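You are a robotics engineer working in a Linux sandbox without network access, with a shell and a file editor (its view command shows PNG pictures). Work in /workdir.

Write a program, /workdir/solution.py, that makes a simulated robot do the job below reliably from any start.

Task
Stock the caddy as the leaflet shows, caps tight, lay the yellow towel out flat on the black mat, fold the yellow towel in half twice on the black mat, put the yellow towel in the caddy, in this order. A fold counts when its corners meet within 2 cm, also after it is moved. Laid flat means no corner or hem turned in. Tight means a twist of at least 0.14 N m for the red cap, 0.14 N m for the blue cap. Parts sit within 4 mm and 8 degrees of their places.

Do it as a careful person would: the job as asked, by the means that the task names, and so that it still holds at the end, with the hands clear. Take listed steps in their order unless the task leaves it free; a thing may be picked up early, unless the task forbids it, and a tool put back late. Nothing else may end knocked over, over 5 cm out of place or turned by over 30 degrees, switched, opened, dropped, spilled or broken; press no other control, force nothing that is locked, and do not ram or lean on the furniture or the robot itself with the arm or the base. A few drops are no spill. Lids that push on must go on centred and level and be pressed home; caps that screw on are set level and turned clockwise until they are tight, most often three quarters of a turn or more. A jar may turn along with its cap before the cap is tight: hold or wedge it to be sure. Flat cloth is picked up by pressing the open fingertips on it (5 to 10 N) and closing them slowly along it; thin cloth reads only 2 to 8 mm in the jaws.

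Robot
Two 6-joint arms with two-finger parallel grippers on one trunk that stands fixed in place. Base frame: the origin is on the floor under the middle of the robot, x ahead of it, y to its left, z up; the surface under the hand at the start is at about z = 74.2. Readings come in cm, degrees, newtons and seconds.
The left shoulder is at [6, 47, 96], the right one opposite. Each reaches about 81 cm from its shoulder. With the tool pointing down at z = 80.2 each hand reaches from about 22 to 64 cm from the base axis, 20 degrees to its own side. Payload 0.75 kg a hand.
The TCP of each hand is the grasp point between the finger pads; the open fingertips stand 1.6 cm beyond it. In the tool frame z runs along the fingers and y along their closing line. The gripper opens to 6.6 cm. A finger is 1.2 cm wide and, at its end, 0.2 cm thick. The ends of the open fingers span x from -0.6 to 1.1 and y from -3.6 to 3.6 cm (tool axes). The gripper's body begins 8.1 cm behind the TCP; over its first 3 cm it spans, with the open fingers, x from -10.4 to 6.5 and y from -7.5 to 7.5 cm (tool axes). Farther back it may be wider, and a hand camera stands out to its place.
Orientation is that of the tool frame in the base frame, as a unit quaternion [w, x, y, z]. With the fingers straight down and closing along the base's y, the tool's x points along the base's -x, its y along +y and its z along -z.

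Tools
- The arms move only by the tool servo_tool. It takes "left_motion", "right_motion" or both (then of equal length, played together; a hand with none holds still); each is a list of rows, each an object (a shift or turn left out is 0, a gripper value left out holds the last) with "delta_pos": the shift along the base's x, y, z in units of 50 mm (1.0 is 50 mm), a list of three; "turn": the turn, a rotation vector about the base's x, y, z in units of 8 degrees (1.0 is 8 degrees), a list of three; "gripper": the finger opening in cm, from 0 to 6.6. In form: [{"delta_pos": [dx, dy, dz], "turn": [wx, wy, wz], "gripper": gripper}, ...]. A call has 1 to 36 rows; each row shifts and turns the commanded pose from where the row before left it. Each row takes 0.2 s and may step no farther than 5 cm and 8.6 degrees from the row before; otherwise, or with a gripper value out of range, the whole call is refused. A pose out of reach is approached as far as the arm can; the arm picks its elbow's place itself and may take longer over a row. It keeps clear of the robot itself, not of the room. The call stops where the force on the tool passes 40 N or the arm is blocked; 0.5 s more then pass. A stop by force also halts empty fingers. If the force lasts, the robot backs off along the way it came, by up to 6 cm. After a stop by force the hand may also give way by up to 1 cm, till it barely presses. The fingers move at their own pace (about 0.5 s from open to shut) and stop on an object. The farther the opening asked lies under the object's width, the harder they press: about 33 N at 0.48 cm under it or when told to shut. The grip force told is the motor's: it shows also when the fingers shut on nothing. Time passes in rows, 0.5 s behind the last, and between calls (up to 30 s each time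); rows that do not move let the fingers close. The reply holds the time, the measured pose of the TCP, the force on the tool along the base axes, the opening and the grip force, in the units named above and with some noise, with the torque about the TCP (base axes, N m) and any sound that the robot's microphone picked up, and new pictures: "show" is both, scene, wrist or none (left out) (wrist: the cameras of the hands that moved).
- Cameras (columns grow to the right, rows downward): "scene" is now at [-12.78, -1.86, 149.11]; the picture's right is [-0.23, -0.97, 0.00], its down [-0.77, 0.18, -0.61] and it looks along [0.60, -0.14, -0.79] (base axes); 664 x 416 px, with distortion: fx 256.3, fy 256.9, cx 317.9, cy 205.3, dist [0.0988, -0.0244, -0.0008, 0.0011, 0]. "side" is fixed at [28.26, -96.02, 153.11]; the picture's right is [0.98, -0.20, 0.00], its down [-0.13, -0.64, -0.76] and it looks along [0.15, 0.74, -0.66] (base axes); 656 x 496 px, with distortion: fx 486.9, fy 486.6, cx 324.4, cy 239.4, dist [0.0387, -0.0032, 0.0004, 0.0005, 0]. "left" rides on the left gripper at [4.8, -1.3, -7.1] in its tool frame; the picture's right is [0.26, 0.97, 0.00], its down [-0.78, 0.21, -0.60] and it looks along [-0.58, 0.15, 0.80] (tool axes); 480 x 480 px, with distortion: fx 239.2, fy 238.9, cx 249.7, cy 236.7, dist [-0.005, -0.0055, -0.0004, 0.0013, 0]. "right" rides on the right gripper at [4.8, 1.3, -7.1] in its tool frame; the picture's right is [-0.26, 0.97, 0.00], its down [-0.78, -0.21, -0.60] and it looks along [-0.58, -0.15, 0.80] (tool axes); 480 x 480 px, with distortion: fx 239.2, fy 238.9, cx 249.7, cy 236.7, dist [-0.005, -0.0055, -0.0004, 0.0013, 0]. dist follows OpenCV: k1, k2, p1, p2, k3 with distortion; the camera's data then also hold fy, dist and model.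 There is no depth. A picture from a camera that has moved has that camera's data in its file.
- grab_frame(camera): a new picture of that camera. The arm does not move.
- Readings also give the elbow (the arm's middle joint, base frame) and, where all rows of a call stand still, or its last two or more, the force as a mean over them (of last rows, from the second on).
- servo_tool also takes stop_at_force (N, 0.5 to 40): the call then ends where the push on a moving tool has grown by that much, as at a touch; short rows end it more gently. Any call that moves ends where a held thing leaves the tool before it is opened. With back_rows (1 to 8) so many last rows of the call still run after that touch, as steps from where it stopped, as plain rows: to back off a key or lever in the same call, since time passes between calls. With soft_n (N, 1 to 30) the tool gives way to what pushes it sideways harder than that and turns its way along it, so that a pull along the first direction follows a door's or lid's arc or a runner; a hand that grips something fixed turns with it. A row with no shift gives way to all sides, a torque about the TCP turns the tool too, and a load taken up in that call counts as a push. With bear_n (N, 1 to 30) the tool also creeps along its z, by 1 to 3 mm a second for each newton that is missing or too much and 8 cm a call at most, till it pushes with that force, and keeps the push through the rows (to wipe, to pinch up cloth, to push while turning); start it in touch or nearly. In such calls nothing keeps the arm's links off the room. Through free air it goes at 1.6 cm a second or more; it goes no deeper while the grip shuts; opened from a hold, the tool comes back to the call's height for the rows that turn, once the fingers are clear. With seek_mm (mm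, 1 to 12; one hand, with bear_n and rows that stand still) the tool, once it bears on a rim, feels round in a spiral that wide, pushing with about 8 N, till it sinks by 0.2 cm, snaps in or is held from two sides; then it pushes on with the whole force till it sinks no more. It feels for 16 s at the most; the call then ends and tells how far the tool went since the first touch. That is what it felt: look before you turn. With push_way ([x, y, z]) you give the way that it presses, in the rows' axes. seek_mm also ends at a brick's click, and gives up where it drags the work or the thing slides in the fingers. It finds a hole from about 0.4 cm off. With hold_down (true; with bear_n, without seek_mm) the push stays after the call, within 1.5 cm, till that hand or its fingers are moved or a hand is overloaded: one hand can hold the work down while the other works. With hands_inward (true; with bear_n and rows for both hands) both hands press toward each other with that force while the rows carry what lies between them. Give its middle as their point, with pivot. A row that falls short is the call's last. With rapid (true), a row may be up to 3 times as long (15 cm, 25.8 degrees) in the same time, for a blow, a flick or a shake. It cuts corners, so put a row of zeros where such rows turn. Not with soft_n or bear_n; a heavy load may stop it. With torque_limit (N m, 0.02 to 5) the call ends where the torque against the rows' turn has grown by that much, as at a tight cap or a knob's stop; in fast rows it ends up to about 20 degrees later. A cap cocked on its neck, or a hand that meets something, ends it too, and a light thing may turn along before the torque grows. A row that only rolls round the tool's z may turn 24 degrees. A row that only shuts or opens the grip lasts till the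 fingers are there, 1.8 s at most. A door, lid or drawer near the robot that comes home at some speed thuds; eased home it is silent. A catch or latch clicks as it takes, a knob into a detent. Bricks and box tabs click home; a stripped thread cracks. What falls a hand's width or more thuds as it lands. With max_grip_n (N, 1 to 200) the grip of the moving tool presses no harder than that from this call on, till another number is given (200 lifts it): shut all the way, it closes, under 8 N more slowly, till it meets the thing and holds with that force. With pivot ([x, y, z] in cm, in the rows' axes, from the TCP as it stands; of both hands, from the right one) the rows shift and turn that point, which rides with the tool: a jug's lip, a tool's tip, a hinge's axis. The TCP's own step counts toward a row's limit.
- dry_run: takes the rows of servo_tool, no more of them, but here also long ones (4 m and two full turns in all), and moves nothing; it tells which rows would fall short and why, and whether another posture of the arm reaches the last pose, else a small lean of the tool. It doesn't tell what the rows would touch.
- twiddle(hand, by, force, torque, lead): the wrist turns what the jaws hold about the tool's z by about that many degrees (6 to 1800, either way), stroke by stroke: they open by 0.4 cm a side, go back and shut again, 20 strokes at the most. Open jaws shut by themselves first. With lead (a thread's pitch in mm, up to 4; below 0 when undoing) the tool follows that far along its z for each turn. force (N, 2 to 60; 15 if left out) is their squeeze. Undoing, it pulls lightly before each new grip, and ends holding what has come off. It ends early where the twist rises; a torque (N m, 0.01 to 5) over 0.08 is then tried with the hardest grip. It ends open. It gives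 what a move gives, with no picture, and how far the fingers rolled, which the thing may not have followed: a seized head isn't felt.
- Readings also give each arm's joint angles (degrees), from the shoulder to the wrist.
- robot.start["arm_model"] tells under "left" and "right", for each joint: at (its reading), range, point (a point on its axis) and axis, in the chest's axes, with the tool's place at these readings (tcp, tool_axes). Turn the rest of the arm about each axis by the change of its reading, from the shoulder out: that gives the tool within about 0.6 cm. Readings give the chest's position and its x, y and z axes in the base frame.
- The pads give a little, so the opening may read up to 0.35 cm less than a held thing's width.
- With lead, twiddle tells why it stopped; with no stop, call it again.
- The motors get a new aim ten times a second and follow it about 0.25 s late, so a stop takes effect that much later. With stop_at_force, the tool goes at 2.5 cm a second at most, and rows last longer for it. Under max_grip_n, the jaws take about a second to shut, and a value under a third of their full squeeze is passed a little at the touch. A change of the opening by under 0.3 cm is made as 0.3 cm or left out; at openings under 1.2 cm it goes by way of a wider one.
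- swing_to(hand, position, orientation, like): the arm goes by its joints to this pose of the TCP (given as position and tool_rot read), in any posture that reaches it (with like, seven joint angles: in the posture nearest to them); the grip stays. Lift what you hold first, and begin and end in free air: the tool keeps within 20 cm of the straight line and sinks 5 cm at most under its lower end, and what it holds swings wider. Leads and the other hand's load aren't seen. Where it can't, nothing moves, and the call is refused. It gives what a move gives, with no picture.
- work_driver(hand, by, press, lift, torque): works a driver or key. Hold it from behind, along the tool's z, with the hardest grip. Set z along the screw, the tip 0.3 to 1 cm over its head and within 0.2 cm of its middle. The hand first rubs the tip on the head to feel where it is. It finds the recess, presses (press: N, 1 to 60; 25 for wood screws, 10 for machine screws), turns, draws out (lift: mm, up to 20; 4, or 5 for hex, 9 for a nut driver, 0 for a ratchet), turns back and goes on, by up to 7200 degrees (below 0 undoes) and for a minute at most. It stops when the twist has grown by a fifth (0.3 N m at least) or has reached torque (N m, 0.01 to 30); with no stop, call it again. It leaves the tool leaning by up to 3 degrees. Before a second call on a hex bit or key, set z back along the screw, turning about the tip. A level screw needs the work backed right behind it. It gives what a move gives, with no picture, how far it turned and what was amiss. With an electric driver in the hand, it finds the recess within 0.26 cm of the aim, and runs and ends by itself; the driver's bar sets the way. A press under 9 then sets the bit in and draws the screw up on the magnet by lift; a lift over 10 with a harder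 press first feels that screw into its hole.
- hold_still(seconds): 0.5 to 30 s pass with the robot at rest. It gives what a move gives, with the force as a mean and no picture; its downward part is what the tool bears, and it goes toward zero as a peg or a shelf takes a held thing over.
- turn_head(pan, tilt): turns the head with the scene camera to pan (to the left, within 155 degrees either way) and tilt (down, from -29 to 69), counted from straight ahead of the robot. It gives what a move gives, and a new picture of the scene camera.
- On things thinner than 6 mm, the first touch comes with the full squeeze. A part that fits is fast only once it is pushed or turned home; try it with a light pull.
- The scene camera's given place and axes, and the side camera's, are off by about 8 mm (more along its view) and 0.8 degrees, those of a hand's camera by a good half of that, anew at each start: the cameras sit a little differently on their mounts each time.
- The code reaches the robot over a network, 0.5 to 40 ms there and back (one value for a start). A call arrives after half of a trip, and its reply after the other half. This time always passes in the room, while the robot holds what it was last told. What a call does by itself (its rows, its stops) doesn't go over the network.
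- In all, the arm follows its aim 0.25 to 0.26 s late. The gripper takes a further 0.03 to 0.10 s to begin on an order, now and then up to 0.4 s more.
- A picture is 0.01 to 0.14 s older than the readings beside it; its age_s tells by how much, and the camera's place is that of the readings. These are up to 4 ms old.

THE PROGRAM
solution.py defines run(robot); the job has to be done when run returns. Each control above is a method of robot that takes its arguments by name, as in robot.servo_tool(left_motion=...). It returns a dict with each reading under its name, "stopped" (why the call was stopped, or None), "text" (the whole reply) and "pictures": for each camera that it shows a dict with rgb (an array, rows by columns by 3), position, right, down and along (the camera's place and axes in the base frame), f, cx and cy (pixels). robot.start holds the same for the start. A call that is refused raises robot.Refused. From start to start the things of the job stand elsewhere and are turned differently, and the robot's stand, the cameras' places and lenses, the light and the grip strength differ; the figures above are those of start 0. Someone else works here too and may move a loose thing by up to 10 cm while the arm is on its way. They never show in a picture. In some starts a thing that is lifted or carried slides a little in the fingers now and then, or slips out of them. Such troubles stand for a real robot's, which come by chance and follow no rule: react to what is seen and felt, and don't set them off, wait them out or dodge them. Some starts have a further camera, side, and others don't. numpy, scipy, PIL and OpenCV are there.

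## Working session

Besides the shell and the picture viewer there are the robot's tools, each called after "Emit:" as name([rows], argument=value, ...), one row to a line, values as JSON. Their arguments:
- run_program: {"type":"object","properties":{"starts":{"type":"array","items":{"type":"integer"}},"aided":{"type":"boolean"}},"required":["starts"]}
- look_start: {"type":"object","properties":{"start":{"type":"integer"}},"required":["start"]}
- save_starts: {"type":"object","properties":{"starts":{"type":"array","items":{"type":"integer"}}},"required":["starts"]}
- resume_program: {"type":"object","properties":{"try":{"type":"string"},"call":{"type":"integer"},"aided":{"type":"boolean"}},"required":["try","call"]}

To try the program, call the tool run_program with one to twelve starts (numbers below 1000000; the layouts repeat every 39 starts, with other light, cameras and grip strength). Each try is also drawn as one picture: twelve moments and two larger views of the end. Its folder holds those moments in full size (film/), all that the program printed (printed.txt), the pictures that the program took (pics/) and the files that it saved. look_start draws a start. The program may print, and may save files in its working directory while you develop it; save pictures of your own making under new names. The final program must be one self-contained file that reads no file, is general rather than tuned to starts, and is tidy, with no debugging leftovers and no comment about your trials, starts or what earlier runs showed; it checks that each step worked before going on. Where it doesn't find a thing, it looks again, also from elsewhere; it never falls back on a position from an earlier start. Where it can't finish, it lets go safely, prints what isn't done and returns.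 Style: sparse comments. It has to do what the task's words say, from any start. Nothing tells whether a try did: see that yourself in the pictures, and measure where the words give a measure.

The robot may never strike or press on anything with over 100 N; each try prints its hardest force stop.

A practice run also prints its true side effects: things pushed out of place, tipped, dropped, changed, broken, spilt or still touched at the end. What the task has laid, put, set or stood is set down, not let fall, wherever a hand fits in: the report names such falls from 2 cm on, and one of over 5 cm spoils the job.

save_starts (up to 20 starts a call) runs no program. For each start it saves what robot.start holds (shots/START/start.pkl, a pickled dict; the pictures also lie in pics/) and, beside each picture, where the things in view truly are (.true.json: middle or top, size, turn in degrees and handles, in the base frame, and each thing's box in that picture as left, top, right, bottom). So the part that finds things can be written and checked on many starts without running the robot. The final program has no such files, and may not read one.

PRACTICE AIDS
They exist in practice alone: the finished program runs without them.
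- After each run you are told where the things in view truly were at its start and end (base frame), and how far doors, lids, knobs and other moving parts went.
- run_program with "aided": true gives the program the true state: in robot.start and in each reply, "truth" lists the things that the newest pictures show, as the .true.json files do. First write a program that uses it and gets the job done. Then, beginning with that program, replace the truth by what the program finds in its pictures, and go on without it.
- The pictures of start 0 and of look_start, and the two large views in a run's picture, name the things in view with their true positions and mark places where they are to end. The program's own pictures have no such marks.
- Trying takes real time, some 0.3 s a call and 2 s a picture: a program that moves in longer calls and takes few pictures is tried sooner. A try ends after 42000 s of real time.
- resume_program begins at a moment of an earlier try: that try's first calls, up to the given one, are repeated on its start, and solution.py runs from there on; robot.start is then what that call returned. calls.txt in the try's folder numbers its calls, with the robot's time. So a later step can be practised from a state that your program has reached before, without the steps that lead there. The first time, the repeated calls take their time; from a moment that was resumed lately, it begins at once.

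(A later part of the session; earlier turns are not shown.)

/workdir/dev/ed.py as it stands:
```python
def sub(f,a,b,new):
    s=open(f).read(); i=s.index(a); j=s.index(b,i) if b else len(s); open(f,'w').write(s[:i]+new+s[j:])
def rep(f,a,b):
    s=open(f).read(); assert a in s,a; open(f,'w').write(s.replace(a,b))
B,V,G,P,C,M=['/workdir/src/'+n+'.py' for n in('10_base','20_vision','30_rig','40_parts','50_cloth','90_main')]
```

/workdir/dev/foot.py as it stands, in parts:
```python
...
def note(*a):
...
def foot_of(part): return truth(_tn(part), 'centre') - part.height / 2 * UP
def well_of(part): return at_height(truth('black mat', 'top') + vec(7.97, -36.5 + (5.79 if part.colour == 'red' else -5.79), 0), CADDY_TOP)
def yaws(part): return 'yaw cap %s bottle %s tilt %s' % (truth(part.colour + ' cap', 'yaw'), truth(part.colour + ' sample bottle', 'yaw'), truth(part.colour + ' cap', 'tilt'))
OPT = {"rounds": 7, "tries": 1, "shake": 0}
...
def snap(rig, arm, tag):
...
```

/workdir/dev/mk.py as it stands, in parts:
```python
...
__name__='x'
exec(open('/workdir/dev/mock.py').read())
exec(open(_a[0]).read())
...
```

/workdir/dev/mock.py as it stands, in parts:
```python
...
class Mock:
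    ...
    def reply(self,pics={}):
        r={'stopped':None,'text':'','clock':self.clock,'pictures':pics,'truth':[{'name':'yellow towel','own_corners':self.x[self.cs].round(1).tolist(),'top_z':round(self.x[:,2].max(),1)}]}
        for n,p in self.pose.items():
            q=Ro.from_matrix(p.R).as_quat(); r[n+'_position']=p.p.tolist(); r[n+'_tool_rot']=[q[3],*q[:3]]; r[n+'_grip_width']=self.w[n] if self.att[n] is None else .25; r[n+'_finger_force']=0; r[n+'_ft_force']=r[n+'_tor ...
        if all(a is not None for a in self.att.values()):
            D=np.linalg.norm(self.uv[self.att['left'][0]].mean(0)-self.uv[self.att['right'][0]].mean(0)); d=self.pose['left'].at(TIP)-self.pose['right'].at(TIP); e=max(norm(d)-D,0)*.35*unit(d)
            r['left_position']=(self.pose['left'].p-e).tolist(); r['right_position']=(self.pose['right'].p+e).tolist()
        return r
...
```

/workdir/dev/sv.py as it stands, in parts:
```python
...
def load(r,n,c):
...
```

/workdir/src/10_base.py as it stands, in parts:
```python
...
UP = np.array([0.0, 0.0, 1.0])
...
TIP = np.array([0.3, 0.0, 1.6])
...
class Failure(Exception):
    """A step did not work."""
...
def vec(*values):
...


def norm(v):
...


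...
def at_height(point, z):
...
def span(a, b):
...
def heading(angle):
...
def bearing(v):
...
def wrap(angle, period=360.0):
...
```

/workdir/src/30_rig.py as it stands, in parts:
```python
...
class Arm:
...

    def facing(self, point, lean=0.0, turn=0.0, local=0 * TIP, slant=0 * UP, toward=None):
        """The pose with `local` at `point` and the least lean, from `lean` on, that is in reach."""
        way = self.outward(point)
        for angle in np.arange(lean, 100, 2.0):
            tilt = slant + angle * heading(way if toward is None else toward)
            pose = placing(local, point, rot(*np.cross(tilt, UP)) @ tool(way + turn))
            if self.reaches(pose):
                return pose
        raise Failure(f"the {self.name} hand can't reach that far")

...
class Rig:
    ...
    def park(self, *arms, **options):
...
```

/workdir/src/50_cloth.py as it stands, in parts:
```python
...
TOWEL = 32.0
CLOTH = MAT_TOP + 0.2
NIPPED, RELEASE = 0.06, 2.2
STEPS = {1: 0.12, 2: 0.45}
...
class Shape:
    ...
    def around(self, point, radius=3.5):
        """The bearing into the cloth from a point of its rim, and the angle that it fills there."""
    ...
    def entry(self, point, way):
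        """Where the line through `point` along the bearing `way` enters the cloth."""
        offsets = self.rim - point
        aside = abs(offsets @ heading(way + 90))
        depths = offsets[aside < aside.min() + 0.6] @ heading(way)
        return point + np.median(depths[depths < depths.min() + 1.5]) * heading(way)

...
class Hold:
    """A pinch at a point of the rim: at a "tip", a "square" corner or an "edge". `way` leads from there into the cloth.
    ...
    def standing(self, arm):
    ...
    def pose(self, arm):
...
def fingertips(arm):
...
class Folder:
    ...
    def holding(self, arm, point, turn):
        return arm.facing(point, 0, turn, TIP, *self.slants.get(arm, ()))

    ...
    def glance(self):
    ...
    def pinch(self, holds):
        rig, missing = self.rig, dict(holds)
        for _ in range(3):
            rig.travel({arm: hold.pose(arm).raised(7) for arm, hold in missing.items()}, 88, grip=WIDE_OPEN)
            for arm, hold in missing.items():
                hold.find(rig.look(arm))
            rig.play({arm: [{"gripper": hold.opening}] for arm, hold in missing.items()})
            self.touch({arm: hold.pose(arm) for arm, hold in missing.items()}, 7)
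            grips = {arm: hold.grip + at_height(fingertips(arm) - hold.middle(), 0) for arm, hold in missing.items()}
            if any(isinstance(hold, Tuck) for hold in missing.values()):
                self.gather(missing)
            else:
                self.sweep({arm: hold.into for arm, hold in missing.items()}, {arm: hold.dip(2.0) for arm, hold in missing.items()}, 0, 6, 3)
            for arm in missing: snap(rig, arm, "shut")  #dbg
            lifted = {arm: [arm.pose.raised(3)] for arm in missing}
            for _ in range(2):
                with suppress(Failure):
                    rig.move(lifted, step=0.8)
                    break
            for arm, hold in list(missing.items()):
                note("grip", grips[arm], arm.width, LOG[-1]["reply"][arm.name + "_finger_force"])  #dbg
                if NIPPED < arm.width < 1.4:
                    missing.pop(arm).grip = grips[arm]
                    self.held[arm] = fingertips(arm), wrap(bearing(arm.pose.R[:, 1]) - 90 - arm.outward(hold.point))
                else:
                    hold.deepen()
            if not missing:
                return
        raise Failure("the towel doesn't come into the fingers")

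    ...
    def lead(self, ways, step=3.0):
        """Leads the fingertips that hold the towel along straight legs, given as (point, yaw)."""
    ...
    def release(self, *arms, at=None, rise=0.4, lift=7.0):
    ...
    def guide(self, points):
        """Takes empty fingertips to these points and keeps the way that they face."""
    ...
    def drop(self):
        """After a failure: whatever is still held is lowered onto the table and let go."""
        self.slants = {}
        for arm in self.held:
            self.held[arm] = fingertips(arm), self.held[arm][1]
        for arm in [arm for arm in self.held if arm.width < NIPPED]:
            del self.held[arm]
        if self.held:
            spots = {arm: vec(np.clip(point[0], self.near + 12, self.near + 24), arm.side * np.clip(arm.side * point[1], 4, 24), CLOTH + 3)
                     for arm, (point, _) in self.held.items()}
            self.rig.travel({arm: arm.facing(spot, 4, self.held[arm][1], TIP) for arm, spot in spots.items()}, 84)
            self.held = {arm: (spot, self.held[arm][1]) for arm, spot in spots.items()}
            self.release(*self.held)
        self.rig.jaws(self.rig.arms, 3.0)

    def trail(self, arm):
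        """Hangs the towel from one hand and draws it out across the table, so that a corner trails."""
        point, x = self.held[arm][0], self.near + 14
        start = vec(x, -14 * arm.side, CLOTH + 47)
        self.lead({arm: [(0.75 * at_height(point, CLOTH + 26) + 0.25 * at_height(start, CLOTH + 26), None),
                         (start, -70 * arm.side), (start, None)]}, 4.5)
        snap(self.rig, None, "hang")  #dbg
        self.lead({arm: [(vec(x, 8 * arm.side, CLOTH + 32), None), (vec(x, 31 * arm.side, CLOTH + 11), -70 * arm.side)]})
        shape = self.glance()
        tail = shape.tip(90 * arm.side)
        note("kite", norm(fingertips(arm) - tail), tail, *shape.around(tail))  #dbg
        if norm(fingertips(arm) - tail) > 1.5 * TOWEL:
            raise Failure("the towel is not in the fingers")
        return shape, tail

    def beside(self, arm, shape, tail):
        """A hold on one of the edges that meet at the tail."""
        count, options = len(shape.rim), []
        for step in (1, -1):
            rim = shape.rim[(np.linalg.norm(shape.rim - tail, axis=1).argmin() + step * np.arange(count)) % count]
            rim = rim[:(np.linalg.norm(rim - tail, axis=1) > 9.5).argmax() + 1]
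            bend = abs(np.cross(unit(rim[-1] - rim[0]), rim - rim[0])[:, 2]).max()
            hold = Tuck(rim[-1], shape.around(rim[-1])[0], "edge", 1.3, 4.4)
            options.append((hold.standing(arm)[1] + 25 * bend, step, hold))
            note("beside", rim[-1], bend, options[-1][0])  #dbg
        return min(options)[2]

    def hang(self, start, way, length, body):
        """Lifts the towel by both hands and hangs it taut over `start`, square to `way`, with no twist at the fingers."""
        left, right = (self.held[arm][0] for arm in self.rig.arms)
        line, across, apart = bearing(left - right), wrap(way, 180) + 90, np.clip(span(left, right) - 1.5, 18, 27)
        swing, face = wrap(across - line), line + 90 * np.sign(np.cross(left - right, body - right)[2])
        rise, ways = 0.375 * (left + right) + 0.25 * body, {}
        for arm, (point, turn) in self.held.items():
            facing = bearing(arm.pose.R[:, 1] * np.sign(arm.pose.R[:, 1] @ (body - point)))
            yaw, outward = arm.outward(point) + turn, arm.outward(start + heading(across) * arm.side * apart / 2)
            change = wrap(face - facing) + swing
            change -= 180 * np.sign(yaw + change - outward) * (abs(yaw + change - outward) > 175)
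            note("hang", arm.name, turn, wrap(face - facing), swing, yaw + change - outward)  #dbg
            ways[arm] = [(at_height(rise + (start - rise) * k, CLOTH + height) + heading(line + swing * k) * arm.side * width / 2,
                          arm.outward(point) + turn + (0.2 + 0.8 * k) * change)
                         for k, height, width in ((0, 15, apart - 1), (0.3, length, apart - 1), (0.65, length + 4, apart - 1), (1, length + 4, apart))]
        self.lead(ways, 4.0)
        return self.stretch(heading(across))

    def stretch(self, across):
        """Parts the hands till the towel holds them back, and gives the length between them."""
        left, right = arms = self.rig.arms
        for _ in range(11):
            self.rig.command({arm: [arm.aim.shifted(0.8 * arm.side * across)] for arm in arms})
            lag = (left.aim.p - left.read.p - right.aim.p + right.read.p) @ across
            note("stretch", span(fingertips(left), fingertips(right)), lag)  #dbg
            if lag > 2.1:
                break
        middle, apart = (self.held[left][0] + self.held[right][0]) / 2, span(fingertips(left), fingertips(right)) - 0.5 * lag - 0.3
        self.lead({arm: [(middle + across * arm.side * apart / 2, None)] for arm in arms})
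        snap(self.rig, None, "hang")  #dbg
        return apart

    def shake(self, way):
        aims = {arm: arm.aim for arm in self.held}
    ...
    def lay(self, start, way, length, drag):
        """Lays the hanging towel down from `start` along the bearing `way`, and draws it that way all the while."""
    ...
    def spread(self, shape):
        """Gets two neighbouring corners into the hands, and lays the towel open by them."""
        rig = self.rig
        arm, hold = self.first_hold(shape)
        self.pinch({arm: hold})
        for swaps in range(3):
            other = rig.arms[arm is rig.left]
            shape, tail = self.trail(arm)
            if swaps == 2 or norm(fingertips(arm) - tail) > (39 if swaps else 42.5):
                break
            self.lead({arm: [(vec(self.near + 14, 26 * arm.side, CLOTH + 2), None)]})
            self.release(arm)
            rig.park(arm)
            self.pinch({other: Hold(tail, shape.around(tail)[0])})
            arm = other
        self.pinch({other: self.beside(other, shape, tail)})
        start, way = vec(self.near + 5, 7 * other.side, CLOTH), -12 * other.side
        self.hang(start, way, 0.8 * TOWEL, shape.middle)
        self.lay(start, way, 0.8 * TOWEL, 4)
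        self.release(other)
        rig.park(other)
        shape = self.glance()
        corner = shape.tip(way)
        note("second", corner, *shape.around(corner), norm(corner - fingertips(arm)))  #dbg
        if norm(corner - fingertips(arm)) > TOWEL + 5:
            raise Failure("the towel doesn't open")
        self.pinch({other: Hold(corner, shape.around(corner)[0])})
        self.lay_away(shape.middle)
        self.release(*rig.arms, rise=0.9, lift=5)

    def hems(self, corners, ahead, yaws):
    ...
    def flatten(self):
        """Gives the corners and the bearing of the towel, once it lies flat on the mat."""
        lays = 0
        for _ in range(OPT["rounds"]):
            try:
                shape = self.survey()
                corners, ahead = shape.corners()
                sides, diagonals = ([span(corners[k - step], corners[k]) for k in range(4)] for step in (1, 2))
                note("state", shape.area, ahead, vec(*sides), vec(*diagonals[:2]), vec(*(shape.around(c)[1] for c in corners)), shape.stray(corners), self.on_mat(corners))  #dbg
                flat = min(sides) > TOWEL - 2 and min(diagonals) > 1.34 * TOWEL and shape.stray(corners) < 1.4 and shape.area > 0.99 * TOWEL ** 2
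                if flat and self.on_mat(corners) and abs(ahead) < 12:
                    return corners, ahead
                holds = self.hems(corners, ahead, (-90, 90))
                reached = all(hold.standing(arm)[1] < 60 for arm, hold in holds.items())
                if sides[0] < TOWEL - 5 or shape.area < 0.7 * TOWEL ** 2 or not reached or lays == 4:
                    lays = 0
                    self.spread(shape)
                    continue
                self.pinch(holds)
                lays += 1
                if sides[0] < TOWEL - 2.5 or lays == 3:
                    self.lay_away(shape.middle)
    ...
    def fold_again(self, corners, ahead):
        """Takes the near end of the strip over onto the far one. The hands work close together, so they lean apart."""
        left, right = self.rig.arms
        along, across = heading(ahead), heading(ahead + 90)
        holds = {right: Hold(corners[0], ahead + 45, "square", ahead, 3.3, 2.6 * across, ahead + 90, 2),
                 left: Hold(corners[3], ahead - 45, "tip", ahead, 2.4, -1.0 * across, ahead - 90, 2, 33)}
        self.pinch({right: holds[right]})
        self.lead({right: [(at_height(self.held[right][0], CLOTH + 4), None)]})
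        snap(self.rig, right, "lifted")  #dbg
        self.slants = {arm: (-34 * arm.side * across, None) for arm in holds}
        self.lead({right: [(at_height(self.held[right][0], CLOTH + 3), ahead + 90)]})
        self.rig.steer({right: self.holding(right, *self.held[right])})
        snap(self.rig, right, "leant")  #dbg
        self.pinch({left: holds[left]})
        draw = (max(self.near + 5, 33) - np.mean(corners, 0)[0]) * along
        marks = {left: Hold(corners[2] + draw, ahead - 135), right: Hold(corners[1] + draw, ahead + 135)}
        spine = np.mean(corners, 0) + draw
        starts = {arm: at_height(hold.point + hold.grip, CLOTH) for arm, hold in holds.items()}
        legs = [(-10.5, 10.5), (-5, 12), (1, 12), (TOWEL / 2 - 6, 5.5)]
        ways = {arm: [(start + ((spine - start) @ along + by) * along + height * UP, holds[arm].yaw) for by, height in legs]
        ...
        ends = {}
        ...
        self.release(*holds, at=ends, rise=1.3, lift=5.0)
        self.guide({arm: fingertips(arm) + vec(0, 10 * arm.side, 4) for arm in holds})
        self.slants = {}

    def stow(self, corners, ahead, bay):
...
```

```bash
cd /workdir && python3 - <<'E'
exec(open('/workdir/dev/ed.py').read())
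sub(C,'    def trail(self, arm)','        shape = self.glance()\n        tail','''    def trail(self, arm, hold):
        """Hangs the towel from one hand and draws it out across the table, so that a corner trails."""
        (point, turn), x = self.held[arm], self.near + 14
        start, yaw = vec(x, -14 * arm.side, CLOTH + 47), arm.outward(point) + turn - hold.way - 90 * arm.side
        self.lead({arm: [(0.75 * at_height(point, CLOTH + 26) + 0.25 * at_height(start, CLOTH + 26), None),
                         (start, yaw), (start, None)]}, 4.5)
        snap(self.rig, None, "hang")  #dbg
        self.lead({arm: [(vec(x, 8 * arm.side, CLOTH + 32), yaw), (vec(x, 31 * arm.side, CLOTH + 11), yaw)]})
''')
rep(C,'options.append((hold.standing(arm)[1] + 25 * bend, step, hold))','options.append((hold.standing(arm)[1] + 25 * bend - 2 * rim[-1][0], step, hold))')
sub(C,'    def hang(self','    def stretch(self','''    def hang(self, start, way, length, body, square=True):
        """Lifts the towel by both hands and hangs it taut over `start`, across `way`; `square` turns the pads along it."""
        left, right = (self.held[arm][0] for arm in self.rig.arms)
        line, across, apart = bearing(left - right), wrap(way, 180) + 90, np.clip(span(left, right) - 1, CLOSEST, 27.5)
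        swing, rise, ways = wrap(across - line), 0.375 * (left + right) + 0.25 * body, {}
        for arm, (point, turn) in self.held.items():
            yaw, outward = arm.outward(point) + turn, arm.outward(start + heading(across) * arm.side * apart / 2)
            change = swing + square * wrap(line - yaw, 180)
            change -= 180 * np.sign(yaw + change - outward) * (abs(yaw + change - outward) > 175)
            note("hang", arm.name, turn, change - swing, swing, yaw + change - outward)  #dbg
            self.slants[arm] = 3 * (apart - 27.5) * arm.side * heading(across)
            ways[arm] = [(at_height(rise + (start - rise) * k, CLOTH + height) + heading(line + swing * k) * arm.side * apart / 2,
                          yaw + (0.2 + 0.8 * k) * change) for k, height in ((0, 15), (0.3, length), (0.65, length + 4), (1, length + 4))]
        self.lead(ways, 4.0)
        self.stretch(heading(across))

''')
rep(C,'"""Parts the hands till the towel holds them back, and gives the length between them."""','"""Parts the hands till the towel holds them back, then eases off."""')
rep(C,'middle + across * arm.side * apart / 2, None)] for arm in arms})','middle + across * arm.side * max(apart, CLOSEST) / 2, None)] for arm in arms})')
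rep(C,'''        return apart

''','\n')
rep(C,'NIPPED, RELEASE = 0.06, 2.2','NIPPED, RELEASE, CLOSEST = 0.06, 2.2, 23.0')
rep(C,'return arm.facing(point, 0, turn, TIP, *self.slants.get(arm, ()))','return arm.facing(point, 0, turn, TIP, self.slants.get(arm, 0 * UP))')
rep(C,'self.slants = {arm: (-34 * arm.side * across, None) for arm in holds}','self.slants = {arm: -34 * arm.side * across for arm in holds}')
rep(C,'''        self.guide({arm: fingertips(arm) + vec(0, 10 * arm.side, 4) for arm in holds})
        self.slants = {}
''','''        self.guide({arm: fingertips(arm) + vec(0, 10 * arm.side, 4) for arm in holds})
''')
rep(C,'''        self.slants = {}
        for arm in self.held:
''','''        for arm in self.held:
''')
rep(C,'''        rig, missing = self.rig, dict(holds)
''','''        rig, missing = self.rig, dict(holds)
        self.slants = {arm: slant for arm, slant in self.slants.items() if arm in self.held}
''')
rep(C,'''        self.pinch({left: holds[left]})
''','''        self.pinch({left: holds[left]})
        self.slants[left] = -self.slants[right]
''')
rep(C,'self.slants = {arm: -34 * arm.side * across for arm in holds}','self.slants[right] = 34 * across')
rep(G,''', slant=0 * UP, toward=None):''',''', slant=0 * UP):''')
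rep(G,'heading(way if toward is None else toward)','heading(way)')
sub(C,'        self.pinch({arm: hold})\n        for swaps','        self.lay(start, way, 0.8','''        for swaps in range(4):
            other = rig.arms[arm is rig.left]
            self.pinch({arm: hold})
            shape, tail = self.trail(arm, hold)
            if swaps and norm(fingertips(arm) - tail) > 42 - 3 * swaps:
                break
            self.lead({arm: [(vec(self.near + 14, 26 * arm.side, CLOTH + 2), None)]})
            self.release(arm)
            rig.park(arm)
            way = shape.around(tail)[0]
            arm, hold = other, Hold(tail, way, yaw=way + 90 * other.side)
        else:
            raise Failure("no corner of the towel is found")
        self.pinch({other: self.beside(other, shape, tail)})
        start, way = vec(self.near + 5, 7 * other.side, CLOTH), -12 * other.side
        self.hang(start, way, 0.8 * TOWEL, shape.middle, square=False)
''')
rep(C,'''        if norm(corner - fingertips(arm)) > TOWEL + 5:
            raise Failure("the towel doesn't open")
        self.pinch({other: Hold(corner, shape.around(corner)[0])})
''','''        if not CLOSEST < norm(corner - fingertips(arm)) < TOWEL + 5:
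            raise Failure("the towel doesn't open")
        way = shape.around(corner)[0]
        self.pinch({other: Hold(corner, way, yaw=way - 90 * other.side)})
''')
E
(python3 dev/mock.py 49.5 -23 1 shake=1 rounds=3 > /tmp/m0.txt 2>&1; cp v/mock.png v/b.png ) & sleep 1; python3 dev/mock.py 44.5 -8 0 rounds=4 2>&1 | tail -24; wait; cat /tmp/m0.txt | tail -24
```

```text
         ~~~~~~~~~~~~~^^^^^^^^
  File "<string>", line 7, in fold_and_stow
  File "/workdir/src/50_cloth.py", line 532, in fold_again
    mark.find(self.rig.look(arm))
    ~~~~~~~~~^^^^^^^^^^^^^^^^^^^^
  File "/workdir/src/50_cloth.py", line 111, in find
    raise Failure("the towel is not where it was")
Failure: the towel is not where it was

1 state 535.94 -33.18 [21.27 22.34 32.66 12.43] [24.53 37.52] [125.70 114.01 106.99 105.82] 7.08 False
15 kite 40.53 [38.25 -8.00 74.40] 97.96 118.68
37 kite 41.51 [39.00 9.00 74.40] -96.85 111.08
47 hang right -24.90 0.00 -3.27 -65.40
47 hang left -105.85 0.00 -3.27 -114.36
66 second [32.25 5.50 74.40] -7.25 108.16 30.45
76 hang right -35.38 -45.80 -41.89 -148.75
76 hang left -39.61 46.56 -41.89 -31.25
93 state 1072.69 -0.53 [32.00 32.75 31.25 32.77] [45.46 45.61] [108.16 109.33 112.25 98.81] 0.80 False
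105 hang left -42.68 -1.15 0.27 -52.28
105 hang right 40.53 2.13 0.27 70.04
123 state 1064.88 0.00 [32.00 32.25 31.50 32.25] [45.43 45.08] [103.48 112.84 108.75 110.50] 0.74 True
156 folded 501.94 0.00 [16.00 31.54 13.93 34.01] 1.66 [28.50 -18.25] [60.00 -16.75] [62.25 -3.00] [28.25 -2.25]
186 FAIL the towel is not where it was
clock 231.80000000003557 gap (np.float64(0.09753653141189494), array([43.  , -7.71, 83.34]), array([ 43.  , -13.43,  84.  ]))
    raise Failure("the towel doesn't come to lie flat")
Failure: the towel doesn't come to lie flat

1 state 537.88 -37.18 [20.59 21.98 24.96 21.92] [25.90 36.32] [139.73 113.42 112.25 111.08] 2.82 False
15 kite 40.56 [44.25 -8.00 74.40] 101.52 116.93
37 kite 41.58 [47.75 8.75 74.40] -95.39 109.33
47 hang right -21.53 0.00 -9.99 -66.57
47 hang left 16.49 0.00 -9.99 -3.65
65 second [43.75 10.00 74.40] -15.44 106.41 29.79
75 hang right -39.83 -55.84 -25.04 -144.31
75 hang left -61.30 40.52 -25.04 -35.69
91 state 527.62 43.23 [43.39 2.92 44.02 0.35] [43.41 44.02] [104.65 121.02 78.34 77.17] 20.78 False
105 kite 42.11 [49.75 -9.00 74.40] 94.91 122.78
127 kite 41.85 [37.00 9.00 74.40] -85.39 88.87
137 hang right -21.37 0.00 -12.69 -69.10
137 hang left -89.82 0.00 -12.69 -113.43
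155 second [45.00 8.00 74.40] -13.64 97.64 27.45
165 hang right -42.37 -54.12 -24.22 -143.93
165 hang left -58.83 35.99 -24.22 -36.07
184 state 1070.44 -1.07 [32.26 32.25 31.51 32.27] [45.28 45.44] [111.08 109.33 99.39 105.82] 0.69 False
196 hang left -46.13 -0.69 0.62 -50.71
196 hang right 43.04 2.12 0.62 77.09
215 FAIL the towel doesn't come to lie flat
clock 272.2000000000263 gap (np.float64(3.483490078153047), array([48.53,  6.43, 79.32]), array([ 59.07, -15.7 ,  78.02]))
```

```bash
cd /workdir && python3 - <<'E'
exec(open('/workdir/dev/ed.py').read())
rep('/workdir/dev/mock.py',"if all(a is not None for a in self.att.values()):\n            D=","if all(a is not None for a in self.att.values()) and self.pose['left'].p[2]>100:\n            D=")
rep(C,'''        for _ in range(OPT["rounds"]):
''','''        for rounds_left in range(OPT["rounds"], -1, -1):
''')
rep(C,'''                holds = self.hems(corners, ahead, (-90, 90))
''','''                if not rounds_left:
                    break
                holds = self.hems(corners, ahead, (-90, 90))
''')
import json
for s in range(39):
    t={t['name']:t for t in json.load(open(f'/workdir/shots/{s}/pics/000_scene.true.json'))['things']}
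    print(s,t['black mat']['top'][:2],end='; ')
E
(python3 dev/mock.py 49.5 -23 1 shake=1 rounds=3 > /tmp/m0.txt 2>&1; cp v/mock.png v/b.png ) & sleep 1; python3 dev/mock.py 44.5 -8 0 rounds=4 2>&1 | tail -7; wait; cat /tmp/m0.txt | tail -6
```

```text
0 [44.5, -8.0]; 1 [44.5, -8.0]; 2 [44.5, -18.0]; 3 [44.5, -18.0]; 4 [44.5, -8.0]; 5 [44.5, -18.0]; 6 [44.5, -8.0]; 7 [49.5, -8.0]; 8 [44.5, -23.0]; 9 [44.5, -23.0]; 10 [44.5, -8.0]; 11 [44.5, -8.0]; 12 [44.5, -18.0]; 13 [44.5, -13.0]; 14 [44.5, -13.0]; 15 [44.5, -8.0]; 16 [49.5, -18.0]; 17 [44.5, -18.0]; 18 [44.5, -18.0]; 19 [44.5, -8.0]; 20 [44.5, -23.0]; 21 [44.5, -8.0]; 22 [44.5, -18.0]; 23 [44.5, -8.0]; 24 [44.5, -13.0]; 25 [44.5, -8.0]; 26 [49.5, -18.0]; 27 [44.5, -8.0]; 28 [49.5, -18.0]; 29 [49.5, -13.0]; 30 [49.5, -13.0]; 31 [44.5, -23.0]; 32 [44.5, -8.0]; 33 [44.5, -8.0]; 34 [44.5, -8.0]; 35 [44.5, -8.0]; 36 [49.5, -13.0]; 37 [44.5, -8.0]; 38 [49.5, -13.0]; 105 hang left -42.54 -1.70 0.46 -52.28
105 hang right 40.53 1.93 0.46 70.04
123 state 1064.12 0.00 [31.75 32.50 31.50 32.50] [45.43 45.26] [102.31 108.75 106.99 108.16] 0.50 True
156 folded 531.56 0.00 [15.75 32.52 14.33 34.00] 1.77 [28.25 -18.00] [60.75 -16.75] [62.25 -2.50] [28.25 -2.25]
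199 folded 259.38 0.00 [16.27 15.00 15.27 15.02] 0.91 [33.00 -18.00] [48.00 -17.75] [48.75 -2.50] [33.75 -1.75]
222 stowed 218.88 [2.17 -2.38 0.00] 11.75
clock 266.3000000000317 gap (np.float64(2.7064223354670345), array([30.52, -4.75, 79.59]), array([ 31.99, -15.72,  78.89]))
246 second [39.50 6.50 74.40] -8.40 99.98 29.55
256 hang right -38.18 -46.19 -36.25 -143.25
256 hang left -48.07 42.22 -36.25 -36.75
274 state 1074.94 3.62 [32.31 32.58 31.56 32.53] [45.49 45.72] [105.24 104.07 101.14 103.48] 0.70 False
274 FAIL the towel doesn't come to lie flat
clock 355.7999999999503 gap (np.float64(4.553997208502426), array([45.03,  7.57, 91.02]), array([ 60.16, -13.52,  90.94]))
```

```bash
cd /workdir && (python3 dev/mock.py 49.5 -18 2 rounds=3 > /tmp/m0.txt 2>&1; cp v/mock.png v/b.png ) & cd /workdir; sleep 1; python3 dev/mock.py 44.5 -8 0 rounds=4 2>&1 | grep -v hang; wait; grep -v hang /tmp/m0.txt
```

```text
1 state 535.94 -33.18 [21.27 22.34 32.66 12.43] [24.53 37.52] [125.70 114.01 106.99 105.82] 7.08 False
15 kite 40.53 [38.25 -8.00 74.40] 97.96 118.68
37 kite 41.51 [39.00 9.00 74.40] -96.85 111.08
66 second [32.25 5.50 74.40] -7.25 108.16 30.45
93 state 1073.81 -0.53 [32.00 32.75 31.25 32.77] [45.46 45.61] [108.16 108.75 112.25 98.81] 0.80 False
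123 state 1064.12 0.00 [31.75 32.50 31.50 32.50] [45.43 45.26] [102.31 108.75 106.99 108.16] 0.50 True
156 folded 531.56 0.00 [15.75 32.52 14.33 34.00] 1.77 [28.25 -18.00] [60.75 -16.75] [62.25 -2.50] [28.25 -2.25]
199 folded 259.38 0.00 [16.27 15.00 15.27 15.02] 0.91 [33.00 -18.00] [48.00 -17.75] [48.75 -2.50] [33.75 -1.75]
222 stowed 218.88 [2.17 -2.38 0.00] 11.75
clock 266.3000000000317 gap (np.float64(2.7064223354670345), array([30.52, -4.75, 79.59]), array([ 31.99, -15.72,  78.89]))
Traceback (most recent call last):
  File "/workdir/dev/mock.py", line 95, in <module>
    try: fold_and_stow(f,St())
         ~~~~~~~~~~~~~^^^^^^^^
  File "<string>", line 6, in fold_and_stow
  File "/workdir/src/50_cloth.py", line 455, in flatten
    raise Failure("the towel doesn't come to lie flat")
Failure: the towel doesn't come to lie flat

1 state 555.56 30.96 [26.52 21.36 22.85 19.31] [37.75 24.81] [107.58 114.01 111.08 147.33] 5.56 False
15 kite 41.20 [46.50 -8.50 74.40] 90.37 122.78
37 kite 40.53 [41.75 8.00 74.40] -92.19 99.39
66 second [38.25 3.00 74.40] -1.97 101.14 28.04
94 state 989.19 -1.57 [27.25 31.53 32.05 32.52] [41.97 45.11] [122.78 114.59 105.82 104.65] 1.63 False
124 state 1066.62 0.00 [31.76 35.07 28.79 32.76] [45.64 45.20] [106.41 112.84 101.73 106.41] 1.77 False
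162 state 1003.50 0.00 [31.25 32.25 31.50 32.50] [45.26 44.91] [105.82 106.99 106.41 108.16] 3.25 True
162 FAIL the towel doesn't come to lie flat
clock 194.90000000002718 gap (np.float64(5.007063808212212), array([37.57, 13.99, 76.32]), array([ 37.09, -10.  ,  76.32]))
```

```bash
cd /workdir && cat dev/build.sh && wc -l src/*.py
```

```text
#!/bin/bash
# dev/build.sh [main file] -> dev build;  dev/build.sh final -> clean build
cd /workdir
if [ "$1" = final ]; then cat src/[1-9]*.py | grep -v '#dbg' > solution.py
else cat src/[1-8]*.py ${1:-src/90_main.py} dev/foot.py > solution.py; fi
python3 -c "import ast;ast.parse(open('solution.py').read())" && wc -l solution.py
  131 src/10_base.py
  289 src/20_vision.py
  242 src/30_rig.py
  267 src/40_parts.py
  558 src/50_cloth.py
   30 src/90_main.py
 1517 total
```

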